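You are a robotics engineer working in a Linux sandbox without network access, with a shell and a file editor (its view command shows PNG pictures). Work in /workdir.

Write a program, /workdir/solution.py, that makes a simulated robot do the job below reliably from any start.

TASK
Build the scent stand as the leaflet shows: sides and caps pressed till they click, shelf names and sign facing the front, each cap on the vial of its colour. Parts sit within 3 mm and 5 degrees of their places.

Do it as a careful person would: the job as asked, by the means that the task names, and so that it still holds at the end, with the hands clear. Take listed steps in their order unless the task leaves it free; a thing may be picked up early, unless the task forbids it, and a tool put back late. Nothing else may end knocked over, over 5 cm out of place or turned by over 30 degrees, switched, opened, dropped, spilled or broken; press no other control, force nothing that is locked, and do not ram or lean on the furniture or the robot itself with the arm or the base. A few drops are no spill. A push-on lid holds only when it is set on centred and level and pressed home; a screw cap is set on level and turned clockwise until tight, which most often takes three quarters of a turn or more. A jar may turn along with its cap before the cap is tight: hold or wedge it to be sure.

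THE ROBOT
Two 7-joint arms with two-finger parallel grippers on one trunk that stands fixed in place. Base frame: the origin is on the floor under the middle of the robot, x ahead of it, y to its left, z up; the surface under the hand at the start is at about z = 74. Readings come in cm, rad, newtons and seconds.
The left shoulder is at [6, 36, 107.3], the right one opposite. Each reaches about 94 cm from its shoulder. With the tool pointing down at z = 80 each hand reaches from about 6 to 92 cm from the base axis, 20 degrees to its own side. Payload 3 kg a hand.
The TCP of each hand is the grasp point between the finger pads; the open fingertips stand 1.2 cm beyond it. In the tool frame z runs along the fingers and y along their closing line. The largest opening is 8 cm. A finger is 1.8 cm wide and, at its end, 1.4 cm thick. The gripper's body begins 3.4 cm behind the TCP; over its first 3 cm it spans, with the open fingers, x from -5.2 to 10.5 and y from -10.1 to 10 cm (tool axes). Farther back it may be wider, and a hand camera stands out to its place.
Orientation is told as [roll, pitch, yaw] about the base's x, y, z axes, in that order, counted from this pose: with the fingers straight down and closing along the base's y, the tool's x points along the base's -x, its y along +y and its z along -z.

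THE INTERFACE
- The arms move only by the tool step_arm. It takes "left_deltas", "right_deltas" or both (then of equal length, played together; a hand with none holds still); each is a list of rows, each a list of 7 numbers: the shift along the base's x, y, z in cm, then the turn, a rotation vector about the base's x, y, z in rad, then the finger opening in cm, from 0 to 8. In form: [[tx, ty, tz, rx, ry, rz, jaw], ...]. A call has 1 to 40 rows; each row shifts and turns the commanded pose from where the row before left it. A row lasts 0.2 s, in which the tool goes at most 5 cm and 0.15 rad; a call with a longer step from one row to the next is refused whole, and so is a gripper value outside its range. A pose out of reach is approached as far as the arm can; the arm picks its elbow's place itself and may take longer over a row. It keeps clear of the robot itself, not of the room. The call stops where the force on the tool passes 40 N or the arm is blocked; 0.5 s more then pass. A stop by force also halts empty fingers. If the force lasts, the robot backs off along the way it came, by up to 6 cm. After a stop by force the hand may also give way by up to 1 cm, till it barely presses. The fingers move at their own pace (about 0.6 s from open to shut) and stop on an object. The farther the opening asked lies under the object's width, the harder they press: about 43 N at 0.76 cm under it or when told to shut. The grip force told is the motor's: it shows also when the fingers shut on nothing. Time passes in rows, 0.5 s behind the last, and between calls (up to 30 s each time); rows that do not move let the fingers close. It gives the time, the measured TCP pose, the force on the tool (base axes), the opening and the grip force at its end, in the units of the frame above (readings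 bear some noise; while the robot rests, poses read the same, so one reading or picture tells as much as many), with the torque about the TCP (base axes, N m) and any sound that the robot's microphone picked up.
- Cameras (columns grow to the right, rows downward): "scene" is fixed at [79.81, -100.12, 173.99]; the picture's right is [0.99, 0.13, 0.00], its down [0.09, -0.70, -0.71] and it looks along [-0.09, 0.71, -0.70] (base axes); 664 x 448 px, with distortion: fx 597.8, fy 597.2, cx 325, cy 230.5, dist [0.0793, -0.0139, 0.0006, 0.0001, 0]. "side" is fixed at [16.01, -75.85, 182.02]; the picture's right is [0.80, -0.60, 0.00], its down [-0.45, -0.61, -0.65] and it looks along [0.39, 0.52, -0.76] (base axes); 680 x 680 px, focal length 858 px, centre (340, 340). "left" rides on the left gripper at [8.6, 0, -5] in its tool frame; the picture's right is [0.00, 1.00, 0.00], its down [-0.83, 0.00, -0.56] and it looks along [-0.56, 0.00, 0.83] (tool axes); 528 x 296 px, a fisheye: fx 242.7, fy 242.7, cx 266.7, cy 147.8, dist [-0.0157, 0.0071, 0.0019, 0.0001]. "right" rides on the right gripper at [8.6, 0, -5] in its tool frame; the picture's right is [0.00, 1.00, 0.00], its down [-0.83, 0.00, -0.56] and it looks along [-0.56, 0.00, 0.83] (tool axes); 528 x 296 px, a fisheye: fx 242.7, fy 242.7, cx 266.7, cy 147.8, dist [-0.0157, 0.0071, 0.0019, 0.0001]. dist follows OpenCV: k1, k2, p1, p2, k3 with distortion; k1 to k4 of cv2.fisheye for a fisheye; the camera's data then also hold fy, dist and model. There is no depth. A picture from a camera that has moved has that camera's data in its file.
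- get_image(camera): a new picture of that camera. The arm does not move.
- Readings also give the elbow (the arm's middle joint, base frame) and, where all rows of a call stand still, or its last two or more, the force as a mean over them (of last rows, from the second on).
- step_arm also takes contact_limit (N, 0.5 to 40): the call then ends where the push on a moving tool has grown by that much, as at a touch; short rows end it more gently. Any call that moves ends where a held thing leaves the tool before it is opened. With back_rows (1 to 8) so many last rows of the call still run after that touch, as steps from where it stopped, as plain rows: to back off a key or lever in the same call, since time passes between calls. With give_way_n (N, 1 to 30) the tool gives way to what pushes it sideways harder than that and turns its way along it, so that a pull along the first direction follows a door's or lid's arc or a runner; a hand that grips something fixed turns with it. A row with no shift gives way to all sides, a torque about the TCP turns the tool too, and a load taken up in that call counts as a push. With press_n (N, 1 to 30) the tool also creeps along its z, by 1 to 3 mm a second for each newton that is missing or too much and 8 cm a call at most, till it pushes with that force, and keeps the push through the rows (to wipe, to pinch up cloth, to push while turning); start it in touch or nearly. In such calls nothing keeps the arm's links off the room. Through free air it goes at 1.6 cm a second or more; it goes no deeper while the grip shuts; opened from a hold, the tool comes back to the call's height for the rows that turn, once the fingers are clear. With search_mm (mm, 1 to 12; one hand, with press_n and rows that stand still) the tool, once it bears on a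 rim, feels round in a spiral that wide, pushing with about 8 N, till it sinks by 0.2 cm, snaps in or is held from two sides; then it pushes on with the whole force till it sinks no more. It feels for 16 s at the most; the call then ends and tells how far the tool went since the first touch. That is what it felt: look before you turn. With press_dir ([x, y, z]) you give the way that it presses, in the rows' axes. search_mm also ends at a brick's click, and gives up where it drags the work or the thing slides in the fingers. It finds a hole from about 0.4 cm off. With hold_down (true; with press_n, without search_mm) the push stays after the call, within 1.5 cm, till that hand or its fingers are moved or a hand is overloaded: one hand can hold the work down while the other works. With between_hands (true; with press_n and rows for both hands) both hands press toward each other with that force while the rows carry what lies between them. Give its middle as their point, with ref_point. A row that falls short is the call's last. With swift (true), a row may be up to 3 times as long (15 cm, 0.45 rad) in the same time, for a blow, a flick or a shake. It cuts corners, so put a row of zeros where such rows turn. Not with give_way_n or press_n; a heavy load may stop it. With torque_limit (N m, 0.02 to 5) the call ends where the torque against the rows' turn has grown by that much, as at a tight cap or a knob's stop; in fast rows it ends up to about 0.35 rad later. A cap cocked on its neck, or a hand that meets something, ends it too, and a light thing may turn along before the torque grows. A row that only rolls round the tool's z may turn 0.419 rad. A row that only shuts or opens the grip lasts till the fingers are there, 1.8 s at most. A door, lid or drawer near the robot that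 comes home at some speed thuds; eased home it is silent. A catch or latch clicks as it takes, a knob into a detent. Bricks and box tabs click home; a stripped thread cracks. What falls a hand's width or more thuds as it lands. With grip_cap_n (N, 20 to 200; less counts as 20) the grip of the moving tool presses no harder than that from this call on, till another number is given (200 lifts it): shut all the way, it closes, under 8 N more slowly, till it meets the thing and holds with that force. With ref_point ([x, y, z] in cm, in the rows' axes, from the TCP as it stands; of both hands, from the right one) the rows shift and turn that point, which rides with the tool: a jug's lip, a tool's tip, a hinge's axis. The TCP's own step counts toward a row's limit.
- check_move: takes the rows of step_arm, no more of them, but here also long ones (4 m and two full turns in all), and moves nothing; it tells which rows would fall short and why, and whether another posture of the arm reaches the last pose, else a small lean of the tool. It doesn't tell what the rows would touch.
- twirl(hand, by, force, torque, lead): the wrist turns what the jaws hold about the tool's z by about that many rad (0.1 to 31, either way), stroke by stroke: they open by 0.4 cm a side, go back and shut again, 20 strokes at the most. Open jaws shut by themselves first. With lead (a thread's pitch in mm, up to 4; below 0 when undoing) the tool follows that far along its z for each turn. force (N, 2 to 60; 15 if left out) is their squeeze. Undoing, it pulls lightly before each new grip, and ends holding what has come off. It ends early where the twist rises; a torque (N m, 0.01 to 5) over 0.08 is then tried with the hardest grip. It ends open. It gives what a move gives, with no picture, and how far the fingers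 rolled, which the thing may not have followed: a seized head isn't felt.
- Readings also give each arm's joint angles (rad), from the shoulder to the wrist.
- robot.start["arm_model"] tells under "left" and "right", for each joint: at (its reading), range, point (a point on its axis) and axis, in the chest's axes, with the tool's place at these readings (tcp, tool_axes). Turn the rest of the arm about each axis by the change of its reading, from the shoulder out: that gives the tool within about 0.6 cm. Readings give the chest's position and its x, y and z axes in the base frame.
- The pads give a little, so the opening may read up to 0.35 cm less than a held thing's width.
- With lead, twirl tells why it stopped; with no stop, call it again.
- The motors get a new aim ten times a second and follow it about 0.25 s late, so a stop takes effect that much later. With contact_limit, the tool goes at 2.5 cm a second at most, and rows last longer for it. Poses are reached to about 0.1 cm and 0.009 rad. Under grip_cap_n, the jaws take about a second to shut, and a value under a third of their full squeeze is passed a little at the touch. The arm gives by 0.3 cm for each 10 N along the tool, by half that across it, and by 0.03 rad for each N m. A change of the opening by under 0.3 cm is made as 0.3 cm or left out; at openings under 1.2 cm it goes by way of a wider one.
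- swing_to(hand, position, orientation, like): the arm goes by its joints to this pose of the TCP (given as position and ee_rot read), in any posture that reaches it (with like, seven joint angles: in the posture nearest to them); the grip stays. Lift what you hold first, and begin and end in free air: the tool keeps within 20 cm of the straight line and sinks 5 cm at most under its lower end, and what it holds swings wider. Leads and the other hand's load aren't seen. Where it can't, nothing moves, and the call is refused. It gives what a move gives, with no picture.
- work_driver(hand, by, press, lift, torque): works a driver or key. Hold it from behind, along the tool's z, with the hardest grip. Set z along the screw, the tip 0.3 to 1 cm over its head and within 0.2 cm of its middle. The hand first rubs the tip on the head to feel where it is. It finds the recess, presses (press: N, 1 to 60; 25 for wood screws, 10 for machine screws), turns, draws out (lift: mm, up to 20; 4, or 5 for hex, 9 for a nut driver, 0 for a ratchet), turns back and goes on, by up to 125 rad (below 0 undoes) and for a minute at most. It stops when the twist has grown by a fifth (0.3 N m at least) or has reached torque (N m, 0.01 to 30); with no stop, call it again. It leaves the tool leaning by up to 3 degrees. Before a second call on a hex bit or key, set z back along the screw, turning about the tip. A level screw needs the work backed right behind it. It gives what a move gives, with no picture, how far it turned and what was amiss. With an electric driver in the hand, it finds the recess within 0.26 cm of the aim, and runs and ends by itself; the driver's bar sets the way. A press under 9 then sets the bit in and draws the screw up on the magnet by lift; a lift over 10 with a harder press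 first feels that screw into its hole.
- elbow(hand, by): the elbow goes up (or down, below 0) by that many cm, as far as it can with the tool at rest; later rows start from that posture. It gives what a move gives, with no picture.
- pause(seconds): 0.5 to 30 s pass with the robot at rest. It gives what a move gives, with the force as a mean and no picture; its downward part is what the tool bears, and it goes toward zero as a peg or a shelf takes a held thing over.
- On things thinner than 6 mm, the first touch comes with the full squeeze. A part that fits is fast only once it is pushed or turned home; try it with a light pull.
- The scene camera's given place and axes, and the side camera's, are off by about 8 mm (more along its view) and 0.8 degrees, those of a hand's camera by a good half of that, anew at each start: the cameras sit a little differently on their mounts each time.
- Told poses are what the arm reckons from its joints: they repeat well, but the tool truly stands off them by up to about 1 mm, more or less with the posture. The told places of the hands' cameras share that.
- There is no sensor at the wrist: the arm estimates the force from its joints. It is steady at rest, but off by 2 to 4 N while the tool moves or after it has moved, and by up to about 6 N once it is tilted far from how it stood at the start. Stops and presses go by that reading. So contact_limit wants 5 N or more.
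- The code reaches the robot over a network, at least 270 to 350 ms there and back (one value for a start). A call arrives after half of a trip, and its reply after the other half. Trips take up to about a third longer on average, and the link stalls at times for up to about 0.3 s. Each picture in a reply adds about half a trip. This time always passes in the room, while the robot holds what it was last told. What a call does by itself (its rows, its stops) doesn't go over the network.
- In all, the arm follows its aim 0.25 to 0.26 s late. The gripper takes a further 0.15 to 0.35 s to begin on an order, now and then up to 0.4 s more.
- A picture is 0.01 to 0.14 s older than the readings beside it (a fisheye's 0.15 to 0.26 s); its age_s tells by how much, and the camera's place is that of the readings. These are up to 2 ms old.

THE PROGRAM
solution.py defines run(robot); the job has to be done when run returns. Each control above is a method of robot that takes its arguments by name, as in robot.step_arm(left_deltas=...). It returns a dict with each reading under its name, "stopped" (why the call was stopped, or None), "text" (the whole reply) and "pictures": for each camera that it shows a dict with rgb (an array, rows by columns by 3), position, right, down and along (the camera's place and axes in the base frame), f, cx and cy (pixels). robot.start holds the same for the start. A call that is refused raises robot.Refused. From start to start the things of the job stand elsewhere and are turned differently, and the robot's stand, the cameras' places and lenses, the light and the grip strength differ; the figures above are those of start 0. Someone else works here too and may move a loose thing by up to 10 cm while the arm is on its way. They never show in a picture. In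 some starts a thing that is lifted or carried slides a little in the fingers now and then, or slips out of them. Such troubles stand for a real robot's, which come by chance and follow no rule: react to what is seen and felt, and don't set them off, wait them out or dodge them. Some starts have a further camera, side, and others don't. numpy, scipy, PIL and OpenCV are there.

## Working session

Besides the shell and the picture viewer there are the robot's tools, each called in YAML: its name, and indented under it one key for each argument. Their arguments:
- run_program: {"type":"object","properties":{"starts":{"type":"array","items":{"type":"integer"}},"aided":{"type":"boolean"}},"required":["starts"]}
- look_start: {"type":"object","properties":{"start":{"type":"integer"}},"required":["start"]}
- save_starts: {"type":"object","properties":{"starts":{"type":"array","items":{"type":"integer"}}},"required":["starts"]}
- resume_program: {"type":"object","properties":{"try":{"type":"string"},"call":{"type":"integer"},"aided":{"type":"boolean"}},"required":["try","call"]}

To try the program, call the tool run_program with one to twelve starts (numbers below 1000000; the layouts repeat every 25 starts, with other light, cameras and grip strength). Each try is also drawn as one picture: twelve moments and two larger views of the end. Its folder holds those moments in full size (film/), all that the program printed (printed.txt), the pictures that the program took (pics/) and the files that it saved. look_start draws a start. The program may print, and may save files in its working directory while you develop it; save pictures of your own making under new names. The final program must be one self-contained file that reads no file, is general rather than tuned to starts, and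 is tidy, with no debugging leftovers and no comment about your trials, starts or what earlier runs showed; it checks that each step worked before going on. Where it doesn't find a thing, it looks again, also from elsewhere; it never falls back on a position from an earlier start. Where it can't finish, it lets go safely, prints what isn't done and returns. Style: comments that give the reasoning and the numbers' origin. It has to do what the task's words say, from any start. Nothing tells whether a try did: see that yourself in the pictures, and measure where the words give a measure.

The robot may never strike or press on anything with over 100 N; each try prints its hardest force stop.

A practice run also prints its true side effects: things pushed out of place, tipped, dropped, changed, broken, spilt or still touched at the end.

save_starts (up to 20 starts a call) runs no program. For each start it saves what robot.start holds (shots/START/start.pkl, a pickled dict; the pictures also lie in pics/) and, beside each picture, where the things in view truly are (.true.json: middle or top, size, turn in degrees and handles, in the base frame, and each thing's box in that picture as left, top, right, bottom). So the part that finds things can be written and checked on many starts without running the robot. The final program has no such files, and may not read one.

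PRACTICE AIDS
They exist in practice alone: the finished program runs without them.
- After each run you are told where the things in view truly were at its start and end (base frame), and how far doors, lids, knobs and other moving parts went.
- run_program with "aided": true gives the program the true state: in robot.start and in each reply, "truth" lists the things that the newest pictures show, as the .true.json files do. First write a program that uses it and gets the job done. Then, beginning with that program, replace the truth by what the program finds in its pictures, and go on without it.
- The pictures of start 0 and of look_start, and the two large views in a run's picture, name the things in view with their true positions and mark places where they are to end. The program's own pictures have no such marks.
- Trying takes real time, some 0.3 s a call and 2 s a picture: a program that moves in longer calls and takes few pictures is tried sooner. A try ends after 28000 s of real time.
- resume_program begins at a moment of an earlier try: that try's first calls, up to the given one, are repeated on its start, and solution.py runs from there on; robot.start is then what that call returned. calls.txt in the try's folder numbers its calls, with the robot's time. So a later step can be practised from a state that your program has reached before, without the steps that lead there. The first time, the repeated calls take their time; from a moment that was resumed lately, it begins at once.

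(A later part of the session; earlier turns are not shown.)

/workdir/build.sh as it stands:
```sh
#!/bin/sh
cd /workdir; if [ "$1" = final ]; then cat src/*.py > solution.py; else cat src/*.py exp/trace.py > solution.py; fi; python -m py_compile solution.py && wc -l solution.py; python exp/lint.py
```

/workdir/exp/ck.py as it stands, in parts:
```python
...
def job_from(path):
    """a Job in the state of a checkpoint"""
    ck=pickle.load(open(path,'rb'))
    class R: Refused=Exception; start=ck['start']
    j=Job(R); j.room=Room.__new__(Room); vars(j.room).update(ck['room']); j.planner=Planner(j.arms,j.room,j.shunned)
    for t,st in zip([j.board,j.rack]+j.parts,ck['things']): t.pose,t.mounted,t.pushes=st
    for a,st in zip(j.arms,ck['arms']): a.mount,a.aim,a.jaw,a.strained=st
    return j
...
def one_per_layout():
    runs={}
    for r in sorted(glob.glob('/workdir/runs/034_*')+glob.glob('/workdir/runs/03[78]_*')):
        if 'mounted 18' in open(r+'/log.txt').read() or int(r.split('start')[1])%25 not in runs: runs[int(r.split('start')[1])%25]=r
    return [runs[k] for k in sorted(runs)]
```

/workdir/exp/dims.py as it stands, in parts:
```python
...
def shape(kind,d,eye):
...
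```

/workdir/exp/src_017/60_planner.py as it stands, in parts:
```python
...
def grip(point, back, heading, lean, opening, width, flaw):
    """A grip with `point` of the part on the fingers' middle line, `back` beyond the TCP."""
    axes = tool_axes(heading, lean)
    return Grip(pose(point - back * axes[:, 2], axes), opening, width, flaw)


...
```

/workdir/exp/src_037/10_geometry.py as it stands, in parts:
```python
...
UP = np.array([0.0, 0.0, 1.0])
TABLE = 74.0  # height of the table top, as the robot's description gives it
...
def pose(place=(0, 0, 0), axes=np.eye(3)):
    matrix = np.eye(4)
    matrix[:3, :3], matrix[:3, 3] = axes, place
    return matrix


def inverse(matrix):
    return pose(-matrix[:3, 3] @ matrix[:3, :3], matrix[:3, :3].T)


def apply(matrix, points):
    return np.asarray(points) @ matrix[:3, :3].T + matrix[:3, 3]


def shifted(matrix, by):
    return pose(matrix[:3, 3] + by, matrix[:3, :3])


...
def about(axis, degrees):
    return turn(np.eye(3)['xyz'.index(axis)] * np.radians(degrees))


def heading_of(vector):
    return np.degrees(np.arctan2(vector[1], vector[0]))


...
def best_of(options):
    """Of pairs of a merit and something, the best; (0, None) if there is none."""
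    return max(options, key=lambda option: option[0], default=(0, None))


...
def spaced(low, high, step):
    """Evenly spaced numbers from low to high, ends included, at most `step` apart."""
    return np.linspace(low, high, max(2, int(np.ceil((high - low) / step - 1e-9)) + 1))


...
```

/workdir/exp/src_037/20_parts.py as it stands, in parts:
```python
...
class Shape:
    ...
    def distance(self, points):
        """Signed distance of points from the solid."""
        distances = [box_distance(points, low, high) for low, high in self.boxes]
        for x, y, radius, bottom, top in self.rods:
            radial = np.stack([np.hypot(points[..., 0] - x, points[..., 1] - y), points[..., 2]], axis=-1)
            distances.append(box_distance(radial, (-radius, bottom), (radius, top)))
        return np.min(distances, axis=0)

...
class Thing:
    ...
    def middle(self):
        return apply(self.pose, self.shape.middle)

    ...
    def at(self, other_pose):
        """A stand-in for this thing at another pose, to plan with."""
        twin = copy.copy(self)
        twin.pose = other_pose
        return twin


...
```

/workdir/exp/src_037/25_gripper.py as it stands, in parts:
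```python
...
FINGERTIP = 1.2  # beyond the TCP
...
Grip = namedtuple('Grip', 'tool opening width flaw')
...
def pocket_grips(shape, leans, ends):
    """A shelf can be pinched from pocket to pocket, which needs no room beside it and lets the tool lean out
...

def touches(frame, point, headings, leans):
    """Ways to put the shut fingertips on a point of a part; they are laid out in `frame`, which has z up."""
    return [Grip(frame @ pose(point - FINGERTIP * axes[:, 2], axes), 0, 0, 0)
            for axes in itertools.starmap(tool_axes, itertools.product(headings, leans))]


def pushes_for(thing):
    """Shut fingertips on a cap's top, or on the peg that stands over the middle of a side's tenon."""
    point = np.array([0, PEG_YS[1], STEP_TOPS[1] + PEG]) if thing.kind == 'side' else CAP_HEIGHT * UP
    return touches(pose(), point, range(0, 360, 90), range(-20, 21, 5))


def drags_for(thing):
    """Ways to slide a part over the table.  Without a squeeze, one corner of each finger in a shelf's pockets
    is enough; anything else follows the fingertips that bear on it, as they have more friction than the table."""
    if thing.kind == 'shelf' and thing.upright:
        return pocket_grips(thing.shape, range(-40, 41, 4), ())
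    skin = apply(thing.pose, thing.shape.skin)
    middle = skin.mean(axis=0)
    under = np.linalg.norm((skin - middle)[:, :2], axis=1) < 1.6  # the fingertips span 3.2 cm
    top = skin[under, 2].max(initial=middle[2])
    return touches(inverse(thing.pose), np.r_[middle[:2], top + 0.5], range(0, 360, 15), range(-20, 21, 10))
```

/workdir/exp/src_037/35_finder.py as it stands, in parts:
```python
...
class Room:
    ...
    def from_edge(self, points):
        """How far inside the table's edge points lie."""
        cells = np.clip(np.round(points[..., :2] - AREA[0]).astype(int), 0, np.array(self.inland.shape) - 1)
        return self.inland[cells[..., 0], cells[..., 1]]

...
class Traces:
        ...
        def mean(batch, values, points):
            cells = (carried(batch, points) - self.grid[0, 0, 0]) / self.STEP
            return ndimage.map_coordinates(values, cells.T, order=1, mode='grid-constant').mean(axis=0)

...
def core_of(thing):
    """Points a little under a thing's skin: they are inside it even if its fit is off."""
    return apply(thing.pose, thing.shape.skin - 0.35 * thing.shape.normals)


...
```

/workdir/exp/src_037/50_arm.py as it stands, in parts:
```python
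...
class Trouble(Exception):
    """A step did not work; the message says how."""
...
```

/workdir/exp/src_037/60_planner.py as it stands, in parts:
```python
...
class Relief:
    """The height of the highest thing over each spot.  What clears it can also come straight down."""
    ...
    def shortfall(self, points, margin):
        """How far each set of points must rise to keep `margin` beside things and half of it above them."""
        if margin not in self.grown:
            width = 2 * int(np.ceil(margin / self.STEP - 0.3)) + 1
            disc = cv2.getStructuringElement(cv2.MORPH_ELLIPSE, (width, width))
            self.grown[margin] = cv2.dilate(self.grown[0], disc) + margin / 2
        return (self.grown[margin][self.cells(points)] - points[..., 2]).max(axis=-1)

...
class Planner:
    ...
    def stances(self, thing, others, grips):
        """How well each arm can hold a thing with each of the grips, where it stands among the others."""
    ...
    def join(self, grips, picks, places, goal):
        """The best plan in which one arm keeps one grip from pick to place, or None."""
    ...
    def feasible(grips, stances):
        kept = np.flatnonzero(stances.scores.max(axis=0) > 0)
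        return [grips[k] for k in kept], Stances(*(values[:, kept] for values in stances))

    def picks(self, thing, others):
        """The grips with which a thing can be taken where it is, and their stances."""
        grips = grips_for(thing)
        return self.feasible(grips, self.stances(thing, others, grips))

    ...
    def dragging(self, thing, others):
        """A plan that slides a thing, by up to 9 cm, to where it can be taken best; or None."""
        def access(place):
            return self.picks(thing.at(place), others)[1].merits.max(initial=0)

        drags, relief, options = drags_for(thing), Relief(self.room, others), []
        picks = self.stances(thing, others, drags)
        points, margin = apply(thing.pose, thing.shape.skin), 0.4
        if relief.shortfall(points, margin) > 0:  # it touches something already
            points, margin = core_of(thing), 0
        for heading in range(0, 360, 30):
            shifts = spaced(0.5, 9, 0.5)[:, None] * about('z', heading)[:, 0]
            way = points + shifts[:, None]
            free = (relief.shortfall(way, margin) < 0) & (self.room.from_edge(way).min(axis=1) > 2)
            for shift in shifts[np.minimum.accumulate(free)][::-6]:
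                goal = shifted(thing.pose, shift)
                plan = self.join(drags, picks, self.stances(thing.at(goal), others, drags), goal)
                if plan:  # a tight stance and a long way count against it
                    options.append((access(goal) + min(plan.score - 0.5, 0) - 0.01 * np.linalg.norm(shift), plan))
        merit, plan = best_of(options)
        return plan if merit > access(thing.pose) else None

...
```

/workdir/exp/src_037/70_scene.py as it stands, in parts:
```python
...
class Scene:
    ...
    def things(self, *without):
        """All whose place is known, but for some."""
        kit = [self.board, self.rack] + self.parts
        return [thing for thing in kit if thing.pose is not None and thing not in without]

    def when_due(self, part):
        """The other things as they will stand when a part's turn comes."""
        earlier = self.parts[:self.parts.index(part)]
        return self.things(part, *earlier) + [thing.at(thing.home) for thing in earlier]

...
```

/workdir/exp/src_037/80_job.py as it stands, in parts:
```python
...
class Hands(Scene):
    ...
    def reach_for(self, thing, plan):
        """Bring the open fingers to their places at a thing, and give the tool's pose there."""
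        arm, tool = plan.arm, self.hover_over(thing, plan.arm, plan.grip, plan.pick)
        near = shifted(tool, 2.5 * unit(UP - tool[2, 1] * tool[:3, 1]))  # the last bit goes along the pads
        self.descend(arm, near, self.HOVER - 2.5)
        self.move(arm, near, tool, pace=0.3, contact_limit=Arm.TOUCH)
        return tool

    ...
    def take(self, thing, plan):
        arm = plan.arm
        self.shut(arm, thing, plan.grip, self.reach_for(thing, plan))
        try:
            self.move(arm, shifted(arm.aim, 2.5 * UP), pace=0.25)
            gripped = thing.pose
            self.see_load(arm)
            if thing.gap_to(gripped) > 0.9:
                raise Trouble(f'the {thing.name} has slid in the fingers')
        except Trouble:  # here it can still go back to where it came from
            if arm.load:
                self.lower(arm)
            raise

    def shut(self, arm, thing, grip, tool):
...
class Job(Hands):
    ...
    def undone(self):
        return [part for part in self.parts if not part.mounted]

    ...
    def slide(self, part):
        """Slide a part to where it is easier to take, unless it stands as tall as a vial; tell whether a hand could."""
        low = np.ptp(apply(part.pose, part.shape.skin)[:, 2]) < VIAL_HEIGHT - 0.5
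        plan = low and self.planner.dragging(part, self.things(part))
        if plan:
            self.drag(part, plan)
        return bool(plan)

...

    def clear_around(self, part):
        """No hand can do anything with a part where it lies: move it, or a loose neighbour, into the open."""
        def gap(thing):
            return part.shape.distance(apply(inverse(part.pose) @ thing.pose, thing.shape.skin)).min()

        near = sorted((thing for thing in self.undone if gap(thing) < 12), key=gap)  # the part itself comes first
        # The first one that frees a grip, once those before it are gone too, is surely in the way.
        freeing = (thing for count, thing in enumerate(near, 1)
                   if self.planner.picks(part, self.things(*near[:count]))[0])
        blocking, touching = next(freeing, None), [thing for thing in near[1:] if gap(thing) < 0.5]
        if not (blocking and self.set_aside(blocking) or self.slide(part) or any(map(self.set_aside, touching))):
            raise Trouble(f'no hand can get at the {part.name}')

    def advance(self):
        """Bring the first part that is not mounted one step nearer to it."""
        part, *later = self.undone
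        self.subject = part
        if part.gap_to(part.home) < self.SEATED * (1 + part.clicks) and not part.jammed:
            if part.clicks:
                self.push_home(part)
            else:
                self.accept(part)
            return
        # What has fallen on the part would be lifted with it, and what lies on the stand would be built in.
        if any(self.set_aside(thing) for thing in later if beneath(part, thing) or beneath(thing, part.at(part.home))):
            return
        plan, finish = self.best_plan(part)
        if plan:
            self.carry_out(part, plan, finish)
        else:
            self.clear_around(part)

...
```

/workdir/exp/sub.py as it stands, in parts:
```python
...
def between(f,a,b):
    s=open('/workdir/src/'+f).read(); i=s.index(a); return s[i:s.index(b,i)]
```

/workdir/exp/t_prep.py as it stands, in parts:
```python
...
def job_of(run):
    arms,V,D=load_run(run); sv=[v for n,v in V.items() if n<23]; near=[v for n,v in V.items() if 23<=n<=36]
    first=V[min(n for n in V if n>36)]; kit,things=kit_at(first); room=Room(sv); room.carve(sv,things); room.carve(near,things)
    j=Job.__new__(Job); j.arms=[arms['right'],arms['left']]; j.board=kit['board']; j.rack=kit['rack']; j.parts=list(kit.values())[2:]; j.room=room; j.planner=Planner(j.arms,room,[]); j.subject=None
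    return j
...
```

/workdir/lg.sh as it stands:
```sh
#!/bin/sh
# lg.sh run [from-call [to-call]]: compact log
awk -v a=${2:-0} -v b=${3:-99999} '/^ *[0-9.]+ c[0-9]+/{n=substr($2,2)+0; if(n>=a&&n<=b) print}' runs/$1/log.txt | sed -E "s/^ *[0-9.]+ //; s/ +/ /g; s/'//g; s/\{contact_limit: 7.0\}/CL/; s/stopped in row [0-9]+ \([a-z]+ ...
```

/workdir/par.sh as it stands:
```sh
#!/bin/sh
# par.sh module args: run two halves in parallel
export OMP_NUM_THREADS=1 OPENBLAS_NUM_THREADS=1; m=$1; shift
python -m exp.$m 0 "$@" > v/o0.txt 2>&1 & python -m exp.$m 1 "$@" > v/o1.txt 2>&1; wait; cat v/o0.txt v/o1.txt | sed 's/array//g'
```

View /workdir/v/m.png

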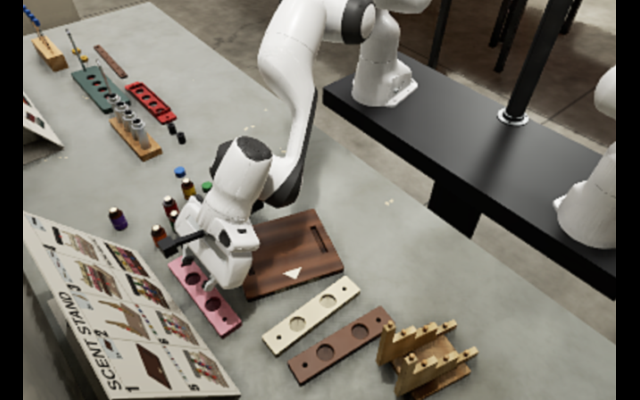

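```bash
cd /workdir && cat > exp/t_far.py <<'EOF'
from exp.t_prep import *
from exp.ck import one_per_layout
# far shelves that are moved during the preparation: those without a grip
rng=np.random.default_rng(int(sys.argv[1])); out=[]; total=0
for run in one_per_layout()[int(sys.argv[1])::2]:
    j=job_of(run.split('/')[-1])
    for part in j.parts[2:6]:
        others=j.things(part); now,later=[j.planner.picks(part,t)[1].scores.max(initial=0) for t in (others,j.when_due(part))]
        if not (later<min(.5,now) or max(now,later)<.35): continue
        relief=Relief(j.room,others); p0=part.pose; n=0
        for _ in range(300):
            a,d=rng.uniform(0,2*np.pi),rng.uniform(4,10); part.pose=shifted(p0,(d*np.cos(a),d*np.sin(a),0)); skin=apply(part.pose,part.shape.skin)
            if relief.shortfall(skin*(1,1,0)+(0,0,TABLE+1),0.4)>0 or j.room.from_edge(skin).min()<2: continue
            n+=1; total+=1
            if not j.planner.picks(part,others)[0]:
                out.append((vars(j.room),[t.pose for t in [j.board,j.rack]+j.parts],run,part.name)); print(run[14:],part.name,p0[:2,3].round(1),part.middle[:2].round(1),round(heading_of(p0[:3,0])),flush=True)
            if n==8: break
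        part.pose=p0
pickle.dump(out,open(f'/workdir/v/far{sys.argv[1]}.pkl','wb')); print(total)
EOF
timeout 570 ./par.sh t_far
```

```text
034_start202 pink shelf [86.5 -5.1] [86.4  3.8] -90
034_start202 pink shelf [86.5 -5.1] [86.   2.7] -90
Traceback (most recent call last):
  File "/workdir/exp/t_far.py", line 6, in <module>
    j=job_of(run.split('/')[-1])
  File "/workdir/exp/t_prep.py", line 4, in job_of
    arms,V,D=load_run(run); sv=[v for n,v in V.items() if n<23]; near=[v for n,v in V.items() if 23<=n<=36]
             ~~~~~~~~^^^^^
  File "/workdir/exp/runs.py", line 6, in load_run
    s=int(run.split('start')[1]); D=pickle.load(open(f'/workdir/runs/{run}/looks.pkl','rb')); views={}
                                                ~~~~^^^^^^^^^^^^^^^^^^^^^^^^^^^^^^^^^^^^^^^
FileNotFoundError: [Errno 2] No such file or directory: '/workdir/runs/034_start208/looks.pkl'
038_start228 pink shelf [85.  -2.3] [86.1 -6.3] -89
129
```

```bash
cd /workdir && cp -r src exp/src_038 && python - <<'EOF'
from exp.sub import *
old=between('25_gripper.py','def touches(','def pushes_for')
sub('25_gripper.py',old,'''def touches(frame, point, headings, leans, flaw=0):
    """Ways to put the shut fingertips, or their lower edge, on a point; they are laid out in `frame`, with z up."""
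    return [Grip(frame @ pose(point + 0.9 * abs(axes[2, 0]) * UP - FINGERTIP * axes[:, 2], axes), 0, 0, flaw)
            for axes in itertools.starmap(tool_axes, itertools.product(headings, leans))]


''')
s=open('src/25_gripper.py').read(); old=s[s.index('def drags_for'):]
sub('25_gripper.py',old,'''def drags_for(thing, direction):
    """Ways to slide a part over the table.  Without a squeeze, one corner of each finger in a shelf's pockets
    is enough, and surest.  Anything follows the fingertips that bear on it, as they have more friction than the
    table; it does not turn if they bear on its middle, or straight ahead of that."""
    drags = pocket_grips(thing.shape, range(-40, 41, 4), ()) if thing.kind == 'shelf' and thing.upright else []
    skin = apply(thing.pose, thing.shape.skin)
    middle = skin.mean(axis=0)
    in_line = np.abs((skin - middle) @ np.cross(UP, direction)) < 0.5
    for ahead in {0, max(0, ((skin[in_line] - middle) @ direction).max() - 2)}:  # 2 cm: they may slide a little
        point = (middle + ahead * direction)[:2]
        under = np.linalg.norm(skin[:, :2] - point, axis=1) < 1.6  # the fingertips span 3.2 cm
        point = np.r_[point, skin[under, 2].max(initial=middle[2]) + 0.3]
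        drags += touches(inverse(thing.pose), point, range(0, 360, 15), range(-45, 46, 15), 3 + ahead / 10)
    return drags

''')
old=between('60_planner.py','        drags, relief, options = drags_for','        merit, plan = best_of(options)')
sub('60_planner.py',old,'''        relief, options = Relief(self.room, others), []
        points, margin = apply(thing.pose, thing.shape.skin), 0.4
        if relief.shortfall(points, margin) > 0:  # it touches something already
            points, margin = core_of(thing), 0
        for heading in heading_of(thing.pose[:3, 0]) + np.arange(0, 360, 30):
            direction = about('z', heading)[:, 0]
            drags, shifts = drags_for(thing, direction), spaced(0.5, 9, 0.5)[:, None] * direction
            picks, way = self.stances(thing, others, drags), points + shifts[:, None]
            free = (relief.shortfall(way, margin) < 0) & (self.room.from_edge(way).min(axis=1) > 2)
            for shift in shifts[np.minimum.accumulate(free)][::-6]:
                goal = shifted(thing.pose, shift)
                plan = self.join(drags, picks, self.stances(thing.at(goal), others, drags), goal)
                if plan:  # a tight stance, a poor hold and a long way count against it
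                    cost = max(0.5 - plan.score, 0) + 0.1 * plan.grip.flaw + 0.01 * np.linalg.norm(shift)
                    options.append((access(goal) - cost, plan))
''')
old=between('80_job.py','    def clear_around','    def advance')
sub('80_job.py',old,'''    def clear_around(self, part):
        """No hand can do anything with a part where it lies: move it, or what is in the way, into the open."""
        def gap(thing):
            return part.shape.distance(apply(inverse(part.pose) @ thing.pose, thing.shape.skin)).min()

        def unblock(*mounted):
            # The first one that frees a grip, once those before it are gone too, is surely in the way.
            for count, thing in enumerate(near, 1):
                if self.planner.picks(part, self.things(*near[:count], *mounted))[0]:
                    return all(map(self.set_aside, [*mounted, part] if thing is part else [thing]))
            return False

        near = sorted((thing for thing in self.undone if gap(thing) < 12), key=gap)  # the part itself comes first
        touching = [thing for thing in near[1:] if gap(thing) < 0.5]
        sign = [thing for thing in self.stand if thing.kind == 'sign']  # it stands tallest, and comes off freely
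        if not (unblock() or self.slide(part) or any(map(self.set_aside, touching)) or unblock(*sign)):
            raise Trouble(f'no hand can get at the {part.name}')

''')
sub('80_job.py','''        arm = plan.arm
        self.shut(arm, thing, plan.grip, self.reach_for(thing, plan))''','''        arm, thing.mounted = plan.arm, False
        self.shut(arm, thing, plan.grip, self.reach_for(thing, plan))''')
EOF
grep -n "def best_of" -A8 src/*.py; sed -n '/def dragging/,/def over_open/p' src/60_planner.py
```

```text
src/10_geometry.py:104:def best_of(options):
src/10_geometry.py-105-    """Of pairs of a merit and something, the best; (0, None) if there is none."""
src/10_geometry.py-106-    return max(options, key=lambda option: option[0], default=(0, None))
src/10_geometry.py-107-
src/10_geometry.py-108-
src/10_geometry.py-109-def in_batches(function, items, size, *arguments):
src/10_geometry.py-110-    """A function of an array, worked out for some items at a time to spare memory."""
src/10_geometry.py-111-    return np.concatenate([function(batch, *arguments) for batch in np.split(items, range(size, len(items), size))])
src/10_geometry.py-112-
    def dragging(self, thing, others):
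        """A plan that slides a thing, by up to 9 cm, to where it can be taken best; or None."""
        def access(place):
            return self.picks(thing.at(place), others)[1].merits.max(initial=0)

        relief, options = Relief(self.room, others), []
        points, margin = apply(thing.pose, thing.shape.skin), 0.4
        if relief.shortfall(points, margin) > 0:  # it touches something already
            points, margin = core_of(thing), 0
        for heading in heading_of(thing.pose[:3, 0]) + np.arange(0, 360, 30):
            direction = about('z', heading)[:, 0]
            drags, shifts = drags_for(thing, direction), spaced(0.5, 9, 0.5)[:, None] * direction
            picks, way = self.stances(thing, others, drags), points + shifts[:, None]
            free = (relief.shortfall(way, margin) < 0) & (self.room.from_edge(way).min(axis=1) > 2)
            for shift in shifts[np.minimum.accumulate(free)][::-6]:
                goal = shifted(thing.pose, shift)
                plan = self.join(drags, picks, self.stances(thing.at(goal), others, drags), goal)
                if plan:  # a tight stance, a poor hold and a long way count against it
                    cost = max(0.5 - plan.score, 0) + 0.1 * plan.grip.flaw + 0.01 * np.linalg.norm(shift)
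                    options.append((access(goal) - cost, plan))
        merit, plan = best_of(options)
        return plan if merit > access(thing.pose) else None

    def over_open_table(self, arm, things):
```

```bash
cd /workdir && python - <<'EOF'
from exp.sub import *
sub('25_gripper.py','3 + ahead / 10','2 + ahead / 10')
sub('60_planner.py','0.1 * plan.grip.flaw','0.05 * plan.grip.flaw')
EOF
cat > exp/t_dry2.py <<'EOF'
from exp.t_dry import *
for path,name in (('038_start227/ck168','pink shelf'),('038_start222/'+sorted(os.path.basename(p)[:-4] for p in glob.glob('/workdir/runs/038_start222/ck*'))[-1],'green vial')):
    j=job_from(f'/workdir/runs/{path}.pkl'); part=[p for p in j.parts if p.name==name][0]; t=time.time(); print(path,part.middle.round(1),j.undone[0].name)
    print(dry(j,part),time.time()-t)
EOF
python -m exp.t_dry2; ls runs/038_start222/ck*
```

```text
038_start227/ck168 [88.5  1.4 74.9] pink shelf
(False, ['no hand can get at the pink shelf']) 1.4052345752716064
038_start222/ck418 [ 75.2 -19.6  76.9] green vial
(True, ['set_down sign(1.00)', 'set_down green vial(0.20)', 'insert green vial(1.00)']) 11.635249376296997
runs/038_start222/ck067.pkl
runs/038_start222/ck085.pkl
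runs/038_start222/ck093.pkl
runs/038_start222/ck111.pkl
runs/038_start222/ck131.pkl
runs/038_start222/ck151.pkl
runs/038_start222/ck171.pkl
runs/038_start222/ck189.pkl
runs/038_start222/ck205.pkl
runs/038_start222/ck221.pkl
runs/038_start222/ck237.pkl
runs/038_start222/ck253.pkl
runs/038_start222/ck269.pkl
runs/038_start222/ck316.pkl
runs/038_start222/ck333.pkl
runs/038_start222/ck350.pkl
runs/038_start222/ck367.pkl
runs/038_start222/ck384.pkl
runs/038_start222/ck401.pkl
runs/038_start222/ck418.pkl
```

```bash
cd /workdir && cat > exp/t_d3.py <<'EOF'
from exp.ck import *
j=job_from('/workdir/runs/038_start227/ck168.pkl'); part=[p for p in j.parts if p.name=='pink shelf'][0]; P=j.planner
for label,others in (('late',j.things(part)),('early',j.things(part,*j.parts[:3]))):
  relief=Relief(j.room,others); points=apply(part.pose,part.shape.skin); print(label,relief.shortfall(points,.4),relief.shortfall(core_of(part),0))
  for heading in heading_of(part.pose[:3,0])+np.arange(0,360,30):
    d=about('z',heading)[:,0]; drags=drags_for(part,d); st=P.stances(part,others,drags); shifts=spaced(.5,9,.5)[:,None]*d
    way=points+shifts[:,None]; free=(relief.shortfall(way,.4)<0); ok=shifts[np.minimum.accumulate(free)]
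    print(round(heading),len(drags),(st.scores>0).sum(1),st.scores.max().round(2),len(ok)/2,len(ok) and P.picks(part.at(shifted(part.pose,ok[-1])),others)[1].merits.max(initial=0))
print([a.shoulder for a in j.arms])
r=Relief(j.room,j.things()); g=r.grown[0]; im=cv2.applyColorMap(np.uint8(np.clip((g-TABLE)*10,0,255)*(g>0)),cv2.COLORMAP_JET); im[g==0]=255; cv2.imwrite('v/m.png',cv2.resize(im[::-1,::-1],None,fx=1.5,fy=1.5))
EOF
python -m exp.t_d3
```

```text
late 10.730376851599559 -73.95619783675852
-89 378 [0 0] 0.0 0.0 0
-59 378 [0 0] -1.0 0.0 0
-29 378 [0 0] -1.0 0.0 0
1 378 [0 0] -1.0 0.0 0
31 378 [0 0] -1.0 0.0 0
61 378 [0 0] -1.0 0.0 0
91 378 [0 6] 0.49 0.0 0
121 378 [0 3] 0.44 0.5 0.0
151 378 [0 0] 0.0 2.5 0.45011310981191643
181 378 [0 0] -1.0 2.0 0.24229568509822458
211 378 [0 0] -1.0 2.5 0.13829340806880785
241 378 [0 0] 0.0 9.0 0.0
early 10.730376851599559 -73.95619783675852
-89 378 [5 0] 0.18 0.0 0
-59 378 [0 0] -1.0 0.0 0
-29 378 [0 0] -1.0 0.0 0
1 378 [0 0] -1.0 0.0 0
31 378 [0 0] -1.0 0.0 0
61 378 [0 0] -1.0 0.0 0
91 378 [0 6] 0.49 0.0 0
121 378 [0 5] 0.44 0.5 0.0
151 378 [0 1] 0.06 2.5 0.45011310981191643
181 378 [0 0] -1.0 2.0 0.24229568509822458
211 378 [0 0] -1.0 2.5 0.13829340806880785
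241 378 [5 0] 0.23 9.0 0.6022200319839082
[array([  6.  , -36.01, 107.3 ]), array([  6.  ,  35.99, 107.3 ])]
```

View /workdir/v/m.png

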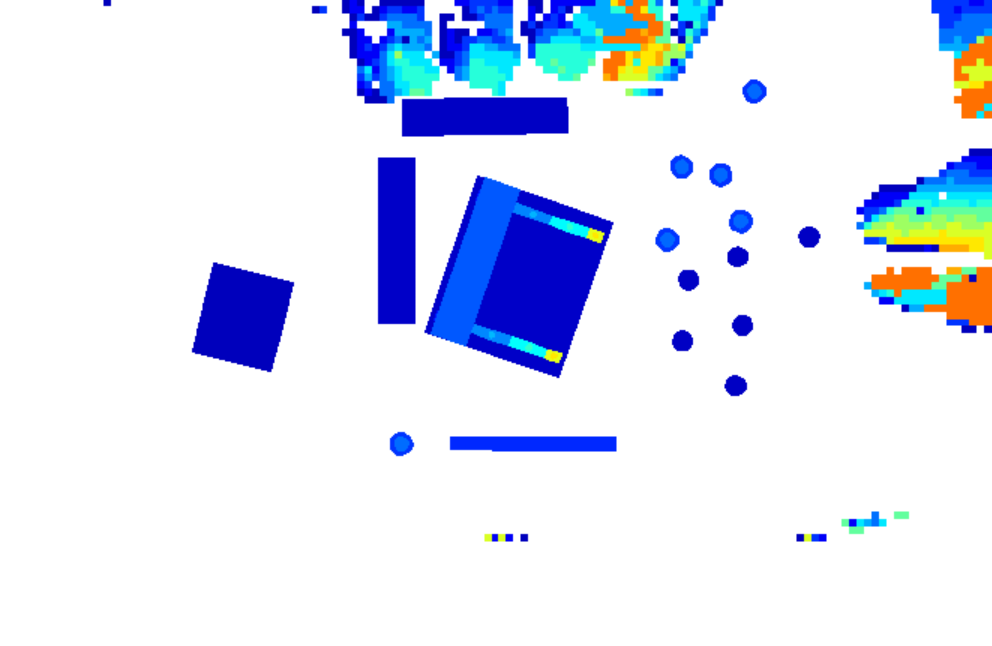

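```bash
cd /workdir && python - <<'EOF'
from exp.sub import *
s=open('src/25_gripper.py').read(); old=s[s.index('def drags_for'):]
sub('25_gripper.py',old,'''def drags_for(thing):
    """Ways to slide a part over the table.  Without a squeeze, one corner of each finger in a shelf's pockets
    is enough, and surest.  Anything follows the fingertips that bear on it, as they have more friction than the
    table; borne on at an end, a long part may turn, but that end comes along."""
    drags = pocket_grips(thing.shape, range(-40, 41, 4), ()) if thing.kind == 'shelf' and thing.upright else []
    skin = apply(thing.pose, thing.shape.skin)
    middle = skin.mean(axis=0)
    around = (skin - middle)[:, :2]
    lengthwise = np.linalg.eigh(around.T @ around)[1][:, -1]
    for along in {0, min(0, (around @ lengthwise).min() + 3), max(0, (around @ lengthwise).max() - 3)}:
        under = np.linalg.norm(around - along * lengthwise, axis=1) < 1.6  # the fingertips span 3.2 cm
        point = np.r_[middle[:2] + along * lengthwise, skin[under, 2].max(initial=middle[2]) + 0.3]
        drags += touches(inverse(thing.pose), point, range(0, 360, 15), range(-40, 41, 10), 2 + abs(along) / 4)
    return drags

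''')
old=between('60_planner.py','        relief, options = Relief(self.room, others), []','            free = (relief')
sub('60_planner.py',old,'''        drags, relief, options = drags_for(thing), Relief(self.room, others), []
        drags, picks = self.feasible(drags, self.stances(thing, others, drags))
        if not drags:
            return None
        points, margin = apply(thing.pose, thing.shape.skin), 0.4
        if relief.shortfall(points, margin) > 0:  # it touches something already
            points, margin = core_of(thing), 0
        for heading in range(0, 360, 30):
            shifts = spaced(0.5, 9, 0.5)[:, None] * about('z', heading)[:, 0]
            way = points + shifts[:, None]
''')
EOF
sed -n '/def dragging/,/def over_open/p' src/60_planner.py; grep -n "def core_of" -A6 src/*.py; python -m exp.t_dry2
```

```text
    def dragging(self, thing, others):
        """A plan that slides a thing, by up to 9 cm, to where it can be taken best; or None."""
        def access(place):
            return self.picks(thing.at(place), others)[1].merits.max(initial=0)

        drags, relief, options = drags_for(thing), Relief(self.room, others), []
        drags, picks = self.feasible(drags, self.stances(thing, others, drags))
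        if not drags:
            return None
        points, margin = apply(thing.pose, thing.shape.skin), 0.4
        if relief.shortfall(points, margin) > 0:  # it touches something already
            points, margin = core_of(thing), 0
        for heading in range(0, 360, 30):
            shifts = spaced(0.5, 9, 0.5)[:, None] * about('z', heading)[:, 0]
            way = points + shifts[:, None]
            free = (relief.shortfall(way, margin) < 0) & (self.room.from_edge(way).min(axis=1) > 2)
            for shift in shifts[np.minimum.accumulate(free)][::-6]:
                goal = shifted(thing.pose, shift)
                plan = self.join(drags, picks, self.stances(thing.at(goal), others, drags), goal)
                if plan:  # a tight stance, a poor hold and a long way count against it
                    cost = max(0.5 - plan.score, 0) + 0.05 * plan.grip.flaw + 0.01 * np.linalg.norm(shift)
                    options.append((access(goal) - cost, plan))
        merit, plan = best_of(options)
        return plan if merit > access(thing.pose) else None

    def over_open_table(self, arm, things):
src/35_finder.py:186:def core_of(thing):
src/35_finder.py-187-    """Points a little under a thing's skin: they are inside it even if its fit is off."""
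src/35_finder.py-188-    return apply(thing.pose, thing.shape.skin - 0.35 * thing.shape.normals)
src/35_finder.py-189-
src/35_finder.py-190-
src/35_finder.py-191-# The shapes have no holes, so these reach some way into each other.
src/35_finder.py-192-MATES = ({'side', 'rack'}, {'side', 'board'}, {'side', 'shelf'}, {'side', 'sign'}, {'shelf', 'vial'}, {'vial', 'cap'})
038_start227/ck168 [88.5  1.4 74.9] pink shelf
(True, ['drag pink shelf by [-2.8  4.8] (0.34) h-165 l-40', 'set_down pink shelf(0.87)', 'insert pink shelf(1.00)']) 2.311692237854004
038_start222/ck418 [ 75.2 -19.6  76.9] green vial
(True, ['set_down sign(1.00)', 'set_down green vial(0.20)', 'insert green vial(1.00)']) 11.094119787216187
```

```bash
cd /workdir && ./build.sh 2>&1 | tail -3; echo /workdir/runs/038_start227/ck168.pkl > resume.txt; echo "{'stop':'sign'}" > faults.txt
```

```text
2552 solution.py
UNDEFINED {'default_rng', 'choice', 'permutation', 'gumbel', 'uniform'}
```

resume_program:
  try: "038_start227"
  call: 168

```text
start 227: the program ran to its end; ended at 621 s after 67 calls; force stops 0; side effects: none; picture: runs/039_start227/film.png
truly, at the start (base frame, cm): stand board middle [67.2, -3.0, 74.9], turned 161.0 degrees; brown shelf middle [71.6, 21.8, 74.9], turned -7.0 degrees; orange vial middle [86.9, -23.4, 76.9], turned -15.0 degrees; blue vial middle [72.1, -22.9, 76.9], turned 1.0 degrees; pink shelf middle [86.5, -5.2, 74.9], turned -90.0 degrees; red vial middle [80.8, -29.9, 76.9], turned 17.0 degrees; purple vial middle [91.9, -34.4, 76.9], turned 2.0 degrees; cream shelf middle [72.0, 13.3, 74.9], turned 0.0 degrees; yellow vial middle [74.5, -32.6, 76.9], turned -12.0 degrees; green vial middle [81.8, -24.7, 76.9], turned 3.0 degrees;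 name board middle [73.2, -18.8, 76.1], turned 180.0 degrees; stepped side middle [62.5, 36.8, 82.5], turned -104.0 degrees; stepped side middle [61.1, 30.9, 82.5], turned -104.0 degrees; orange cap middle [52.7, -32.0, 74.9], turned -154.0 degrees; blue cap middle [72.4, -41.7, 74.9], turned 102.0 degrees; red cap middle [66.8, -25.7, 74.9], turned -79.0 degrees
truly, at the end (base frame, cm): stand board middle [67.2, -3.0, 74.9], turned 161.0 degrees; brown shelf middle [69.1, 2.7, 78.5], turned 161.0 degrees; orange vial middle [44.8, 12.7, 76.9], turned 104.0 degrees; blue vial middle [72.1, -22.9, 76.9], turned 1.0 degrees; pink shelf middle [67.5, -2.2, 81.5], turned 161.0 degrees; red vial middle [80.8, -29.9, 76.9], turned 17.0 degrees; purple vial middle [91.9, -34.4, 76.9], turned 2.0 degrees; cream shelf middle [65.9, -7.2, 84.5], turned 162.0 degrees; yellow vial middle [74.5, -32.6, 76.9], turned -12.0 degrees; green vial middle [81.8, -24.7, 76.9], turned 3.0 degrees; name board middle [45.0, -4.9, 76.1], turned 90.0 degrees; stepped side middle [59.2, -0.3, 82.7], turned 162.0 degrees; stepped side middle [75.3, -5.8, 82.7], turned 161.0 degrees; orange cap middle [52.7, -32.0, 74.9], turned -154.0 degrees; blue cap middle [72.4, -41.7, 74.9], turned 102.0 degrees; red cap middle [66.8, -25.7, 74.9], turned -79.0 degrees
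Stopped: stop.  Not done: sign, orange vial, blue vial, red vial, purple vial, yellow vial, green vial, orange cap, blue cap, red cap, purple cap, yellow cap, green cap.
```

```bash
cd /workdir && W=200 ./lg.sh 039_start227 160 215 | head -50; cat faults.txt resume.txt
```

```text
c168 clear_around pink shelf
c168 drag pink shelf left .34 h-165 l-40 > h-165 l-40 grip[-7.8 -.7 3.6][86 6 74]
c170 fit 170 pink shelf [-.05 .10 .01] [0 .0 .1] s.94/.92 n144
c172 l CL [87.58 9.26 77.56] F [-.4 3.5 1.3] open 0 
c173 l CL [87.66 9.23 77.33] F [.8 3.4 5.4] open 0 
c174 l {P8} [87.66 9.22 77.33] F [-2.3 5.4 8.2] open 0 
c175 l {P8} [84.96 13.85 77.32] F [.2 2.1 6.9] open 0 
c176 l relax [84.97 13.78 77.42] F [-1.0 4.7 .2] open 0 
c178 fit 178 pink shelf [.14 -.24 .03] [0 0 -.2] s.89/.83 n147
c178 take pink shelf left .83 h1 l20 > h-135 l20 grip[-8.1 -.3 2.4][48 25 74]
c180 l {hand: left, by: np.float64(32.6622197653497)} [85.51 14.22 82.38] F [-.4 2.5 1.0] open 6.87 
c181 fit 181 pink shelf [0 .03 .07] [0 -.1 .2] s.78/.63 n263
c183 l CL [85.47 14.28 76.45] F [-1.0 2.0 1.2] open 6.87 
c184 l [85.48 14.26 76.39] F [-.5 2.3 1.4] open 5.68 
c186 held 186 pink shelf [0 .00 0] [0 0 0] s.71
c186 set_down left .83 h1 l20 > h-135 l20 grip[-8.1 -.3 2.4][48 25 74]
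c188 held 188 pink shelf [0 0 0] [0 0 0] s.89
c190 l CL [53.51 19.37 76.46] F [-.4 .5 1.6] open 5.64 TOUCH
c191 l [53.51 19.39 76.48] F [-.4 -.2 .9] open 6.83 
c193 fit 193 pink shelf [-.12 -.22 -.04] [.1 .1 .2] s.81/.70 n280
c193 take pink shelf right 1.00 h135 l0 > h161 l0 grip[0 .0 1.5][67 -2 81]
c196 fit 196 pink shelf [.13 -.04 .03] [.1 0 .1] s.88/.78 n195
c198 r CL [47.50 24.69 75.42] F [.1 .7 -.8] open 6.09 
c199 r [47.51 24.69 75.46] F [-.1 0 1.3] open 4.79 
c201 held 201 pink shelf [0 0 0] [0 0 0] s.66
c201 insert right 1.00 h135 l0 > h161 l0 grip[0 .0 1.5][67 -2 81]
c203 held 203 pink shelf [0 0 0] [0 0 0] s.55
c203 fit 203 board+ [.01 -.18 -.02] [0 0 -.1] s.97/.96 n123
c205 r CL [67.52 -2.36 82.13] F [2.7 2.6 .7] open 4.79 
c206 r {P8, gw2} [67.57 -2.32 82.03] F [-1.2 1.0 6.9] open 4.79 
c207 r [67.57 -2.32 82.03] F [-.6 .6 1.6] open 6.09 
c208 r relax [67.57 -2.33 82.17] F [-.6 1.2 .9] open 6.09 
c210 fit 210 board+ [.02 -.01 .06] [-.1 0 0] s.85/.81 n456
c210 fit 210 pink shelf [.05 -.01 .07] [-.4 .3 -.1] s.82/.64 n192
c210 accept pink shelf
c213 marks {pink shelf: [.0, .0, .0, .0, 1.7, .0, -1.7, 0]}
c213 take cream shelf left .80 h-90 l-12 > h71 l-12 grip[0 -.2 2.3][66 -7 84]
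c215 fit 215 cream shelf [0 .04 .01] [0 -.1 .3] s.84/.77 n275
{'stop':'sign'}
/workdir/runs/038_start227/ck168.pkl
```

```bash
cd /workdir && echo /workdir/runs/038_start222/ck316.pkl > resume.txt; echo "{'stop':'orange cap'}" > faults.txt
```

```text
(no output)
```

resume_program:
  try: "038_start222"
  call: 316

```text
start 222: the program ran to its end; ended at 981 s after 71 calls; force stops 0; side effects: none; picture: runs/040_start222/film.png
truly, at the start (base frame, cm): stand board middle [60.5, -8.5, 74.9], turned -92.0 degrees; brown shelf middle [55.8, 17.4, 74.9], turned 1.0 degrees; orange vial middle [74.3, -34.3, 76.9], turned -15.0 degrees; blue vial middle [66.7, -28.5, 76.9], turned -8.0 degrees; pink shelf middle [75.6, -8.8, 74.9], turned -96.0 degrees; red vial middle [62.8, -45.3, 76.9], turned -94.0 degrees; purple vial middle [75.1, -44.8, 76.9], turned -31.0 degrees; cream shelf middle [64.9, 9.0, 74.9], turned 0.0 degrees; yellow vial middle [67.3, -39.2, 76.9], turned -14.0 degrees; green vial middle [74.0, -28.0, 76.9], turned -107.0 degrees; name board middle [67.2, -22.6, 76.1], turned -180.0 degrees; stepped side middle [71.9, 32.0, 82.5], turned -92.0 degrees; stepped side middle [71.8, 26.0, 82.5], turned -92.0 degrees; orange cap middle [40.3, -28.3, 74.9], turned -78.0 degrees; blue cap middle [51.2, -34.7, 74.9], turned -110.0 degrees; red cap middle [43.3, -15.6, 74.9], turned -121.0 degrees
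truly, at the end (base frame, cm): stand board middle [60.4, -8.5, 74.9], turned -92.0 degrees; brown shelf middle [54.3, -8.3, 78.5], turned -92.0 degrees; orange vial middle [54.4, -4.4, 81.3], turned -99.0 degrees; blue vial middle [54.1, -12.3, 81.3], turned 28.0 degrees; pink shelf middle [59.5, -8.4, 81.5], turned -92.0 degrees; red vial middle [59.7, -4.4, 84.3], turned -23.0 degrees; purple vial middle [59.4, -12.4, 84.3], turned 33.0 degrees; cream shelf middle [64.7, -8.6, 84.5], turned -92.0 degrees; yellow vial middle [64.8, -4.7, 87.3], turned 169.0 degrees; green vial middle [64.5, -12.7, 87.3], turned 129.0 degrees; name board middle [68.2, -8.7, 91.4], turned -92.0 degrees; stepped side middle [60.2, -17.0, 82.7], turned -92.0 degrees; stepped side middle [60.7, 0.0, 82.7], turned -92.0 degrees; orange cap middle [40.3, -28.3, 74.9], turned -78.0 degrees; blue cap middle [51.2, -34.7, 74.9], turned -110.0 degrees; red cap middle [43.3, -15.6, 74.9], turned -121.0 degrees
Stopped: stop.  Not done: orange cap, blue cap, red cap, purple cap, yellow cap, green cap.
```

```bash
cd /workdir && W=200 ./lg.sh 040_start222 316 400 | grep -v " fit \| held " | head -60; rm -f faults.txt; ./build.sh | tail -2
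```

```text
c316 clear_around green vial
c316 take sign right 1.00 h88 l-15 > h90 l-15 grip[0 .0 2.4][38 0 74]
c318 r {hand: right, by: np.float64(32.65757645631409)} [68.07 -8.84 97.78] F [-1.7 -2.2 1.6] open 3.06 
c321 r CL [68.07 -8.78 91.82] F [-.7 0 1.7] open 3.06 
c322 r [68.15 -8.80 91.86] F [-.5 .1 1.4] open 1.8 
c324 set_down right 1.00 h88 l-15 > h90 l-15 grip[0 .0 2.4][38 0 74]
c326 r {hand: right, by: np.float64(32.65757645631409)} [37.55 .04 84.80] F [-1.6 -.6 .5] open 1.8 
c329 r CL [37.50 .02 76.54] F [-1.6 .7 1.1] open 1.8 TOUCH
c330 r [37.50 .01 76.54] F [-1.3 .5 1.0] open 3.1 
c332 take green vial right .40 h17 l-5 > h0 l-5 grip[0 .0 3.6][48 15 74]
c336 r CL [75.25 -19.65 77.63] F [-1.1 .5 2.1] open 4.29 
c337 r [75.25 -19.65 77.63] F [-1.2 .7 2.1] open 2.95 
c339 set_down right .40 h17 l-5 > h0 l-5 grip[0 .0 3.6][48 15 74]
c343 r CL [47.67 15.04 77.62] F [-2.9 -1.4 7.2] open 2.95 
c344 r [47.66 15.04 77.62] F [-1.7 0 1.2] open 4.25 
c346 take sign right 1.00 h90 l-15 > h88 l-15 grip[0 .0 2.4][68 -9 89]
c348 r {hand: right, by: np.float64(32.65757645631409)} [37.52 .07 82.49] F [-.6 1.4 1.5] open 3.15 
c351 r CL [37.44 -.07 76.52] F [-2.4 .7 3.7] open 3.15 
c352 r [37.44 -.07 76.53] F [-2.2 .7 3.5] open 1.8 
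c354 insert right 1.00 h90 l-15 > h88 l-15 grip[0 .0 2.4][68 -9 89]
c358 r CL [68.17 -8.87 91.86] F [-.6 .1 2.8] open 1.8 TOUCH
c359 r {P8, gw2} [68.18 -8.87 91.86] F [-1.9 -.8 6.6] open 1.8 
c360 r [68.18 -8.87 91.86] F [-1.1 0 2.6] open 3.1 
c361 r relax [68.18 -8.87 91.95] F [-.9 -.1 1.6] open 3.1 
c363 accept sign
c365 marks {sign: [.0, .0, .0, .0, 1.7, .0, -1.7, 0]}
c365 take green vial left 1.00 h-75 l-20 > h178 l-20 grip[.2 0 4.0][65 -13 84]
c368 l {hand: left, by: np.float64(32.66183399627155)} [47.61 14.99 84.07] F [-.8 .1 -.1] open 4.29 
c371 l CL [47.55 14.81 78.06] F [.7 .9 3.9] open 4.29 
c372 l [47.57 14.82 78.10] F [0 .6 3.8] open 2.88 
c374 insert left 1.00 h-75 l-20 > h178 l-20 grip[.2 0 4.0][65 -13 84]
c376 l {hand: left, by: np.float64(32.66183399627155)} [64.35 -12.65 100.64] F [-.9 1.2 .3] open 2.88 
c379 l CL [64.29 -12.67 88.41] F [.3 -1.5 3.1] open 2.88 
c380 l {P8, gw2} [64.30 -12.68 88.41] F [-.6 -.3 7.4] open 2.88 
c381 l [64.28 -12.67 88.40] F [-.1 -1.6 2.1] open 4.29 
c382 l relax [64.30 -12.66 88.53] F [-.3 -1.3 1.4] open 4.29 
c384 accept green vial
c384 Traceback (most recent call last):
c384 leave
c386 r relax [57.96 -68.05 112.01] F [-1.1 .9 1.0] open 7.96 
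c387 l relax [58.01 68.06 112.02] F [.3 -1.6 .6] open 4.29 
c387 real 150 s mounted 12 []
2552 solution.py
UNDEFINED {'uniform', 'permutation', 'default_rng', 'gumbel', 'choice'}
```

```bash
cd /workdir && export OMP_NUM_THREADS=1 OPENBLAS_NUM_THREADS=1; grep -h DRAG v/prep[AB]0.txt | cut -c1-220; A=$(grep -h DRAG v/prep[AB]0.txt | cut -d' ' -f1 | sed 's#/#_start#'); echo $A; timeout 500 python -m exp.t_prep $A 038_start227 034_start202 | cut -c1-220
```

```text
025/52 | DRAG pishe [-2.5  4.3] 0.20 l-36 | pishe aside 0.80 l20 f1.5 | sisig aside 0.80 l-10 f0.4 | orvia aside 0.82 l15 f0.1 | // | lesid aside 1.00 l-0 f0.7 |  | 27s
025/63 | DRAG pishe [-2.6  1.5] 0.13 l-32 | pishe aside 0.34 l20 f0.6 | sisig aside 0.80 l-5 f0.2 | // | crshe 0.40 |  | 29s
025_start52 025_start63
025/52 | DRAG pishe [-2.5  4.3] 0.20 l-36 | pishe aside 0.80 l20 f1.5 | sisig aside 0.80 l-10 f0.4 | orvia aside 0.82 l15 f0.1 | // | lesid aside 1.00 l-0 f0.7 |  | 30s
025/63 | DRAG pishe [-2.6  1.5] 0.13 l-32 | pishe aside 0.34 l20 f0.6 | sisig aside 0.80 l-5 f0.2 | // | crshe 0.40 |  | 32s
038/227 | DRAG pishe [-2.5  4.3] 0.20 l-36 | pishe aside 0.80 l20 f1.5 | sisig aside 0.80 l-10 f0.4 | orvia aside 0.81 l15 f0.1 | // | lesid aside 0.80 l5 f0.7 |  | 29s
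034/202 | DRAG pishe [-2.5  4.3] 0.40 l-36 | pishe aside 0.80 l20 f1.5 | sisig aside 0.60 l-15 f0.4 | orvia aside 0.80 l20 f0.1 | // | lesid aside 1.00 l-0 f0.7 |  | 29s
```

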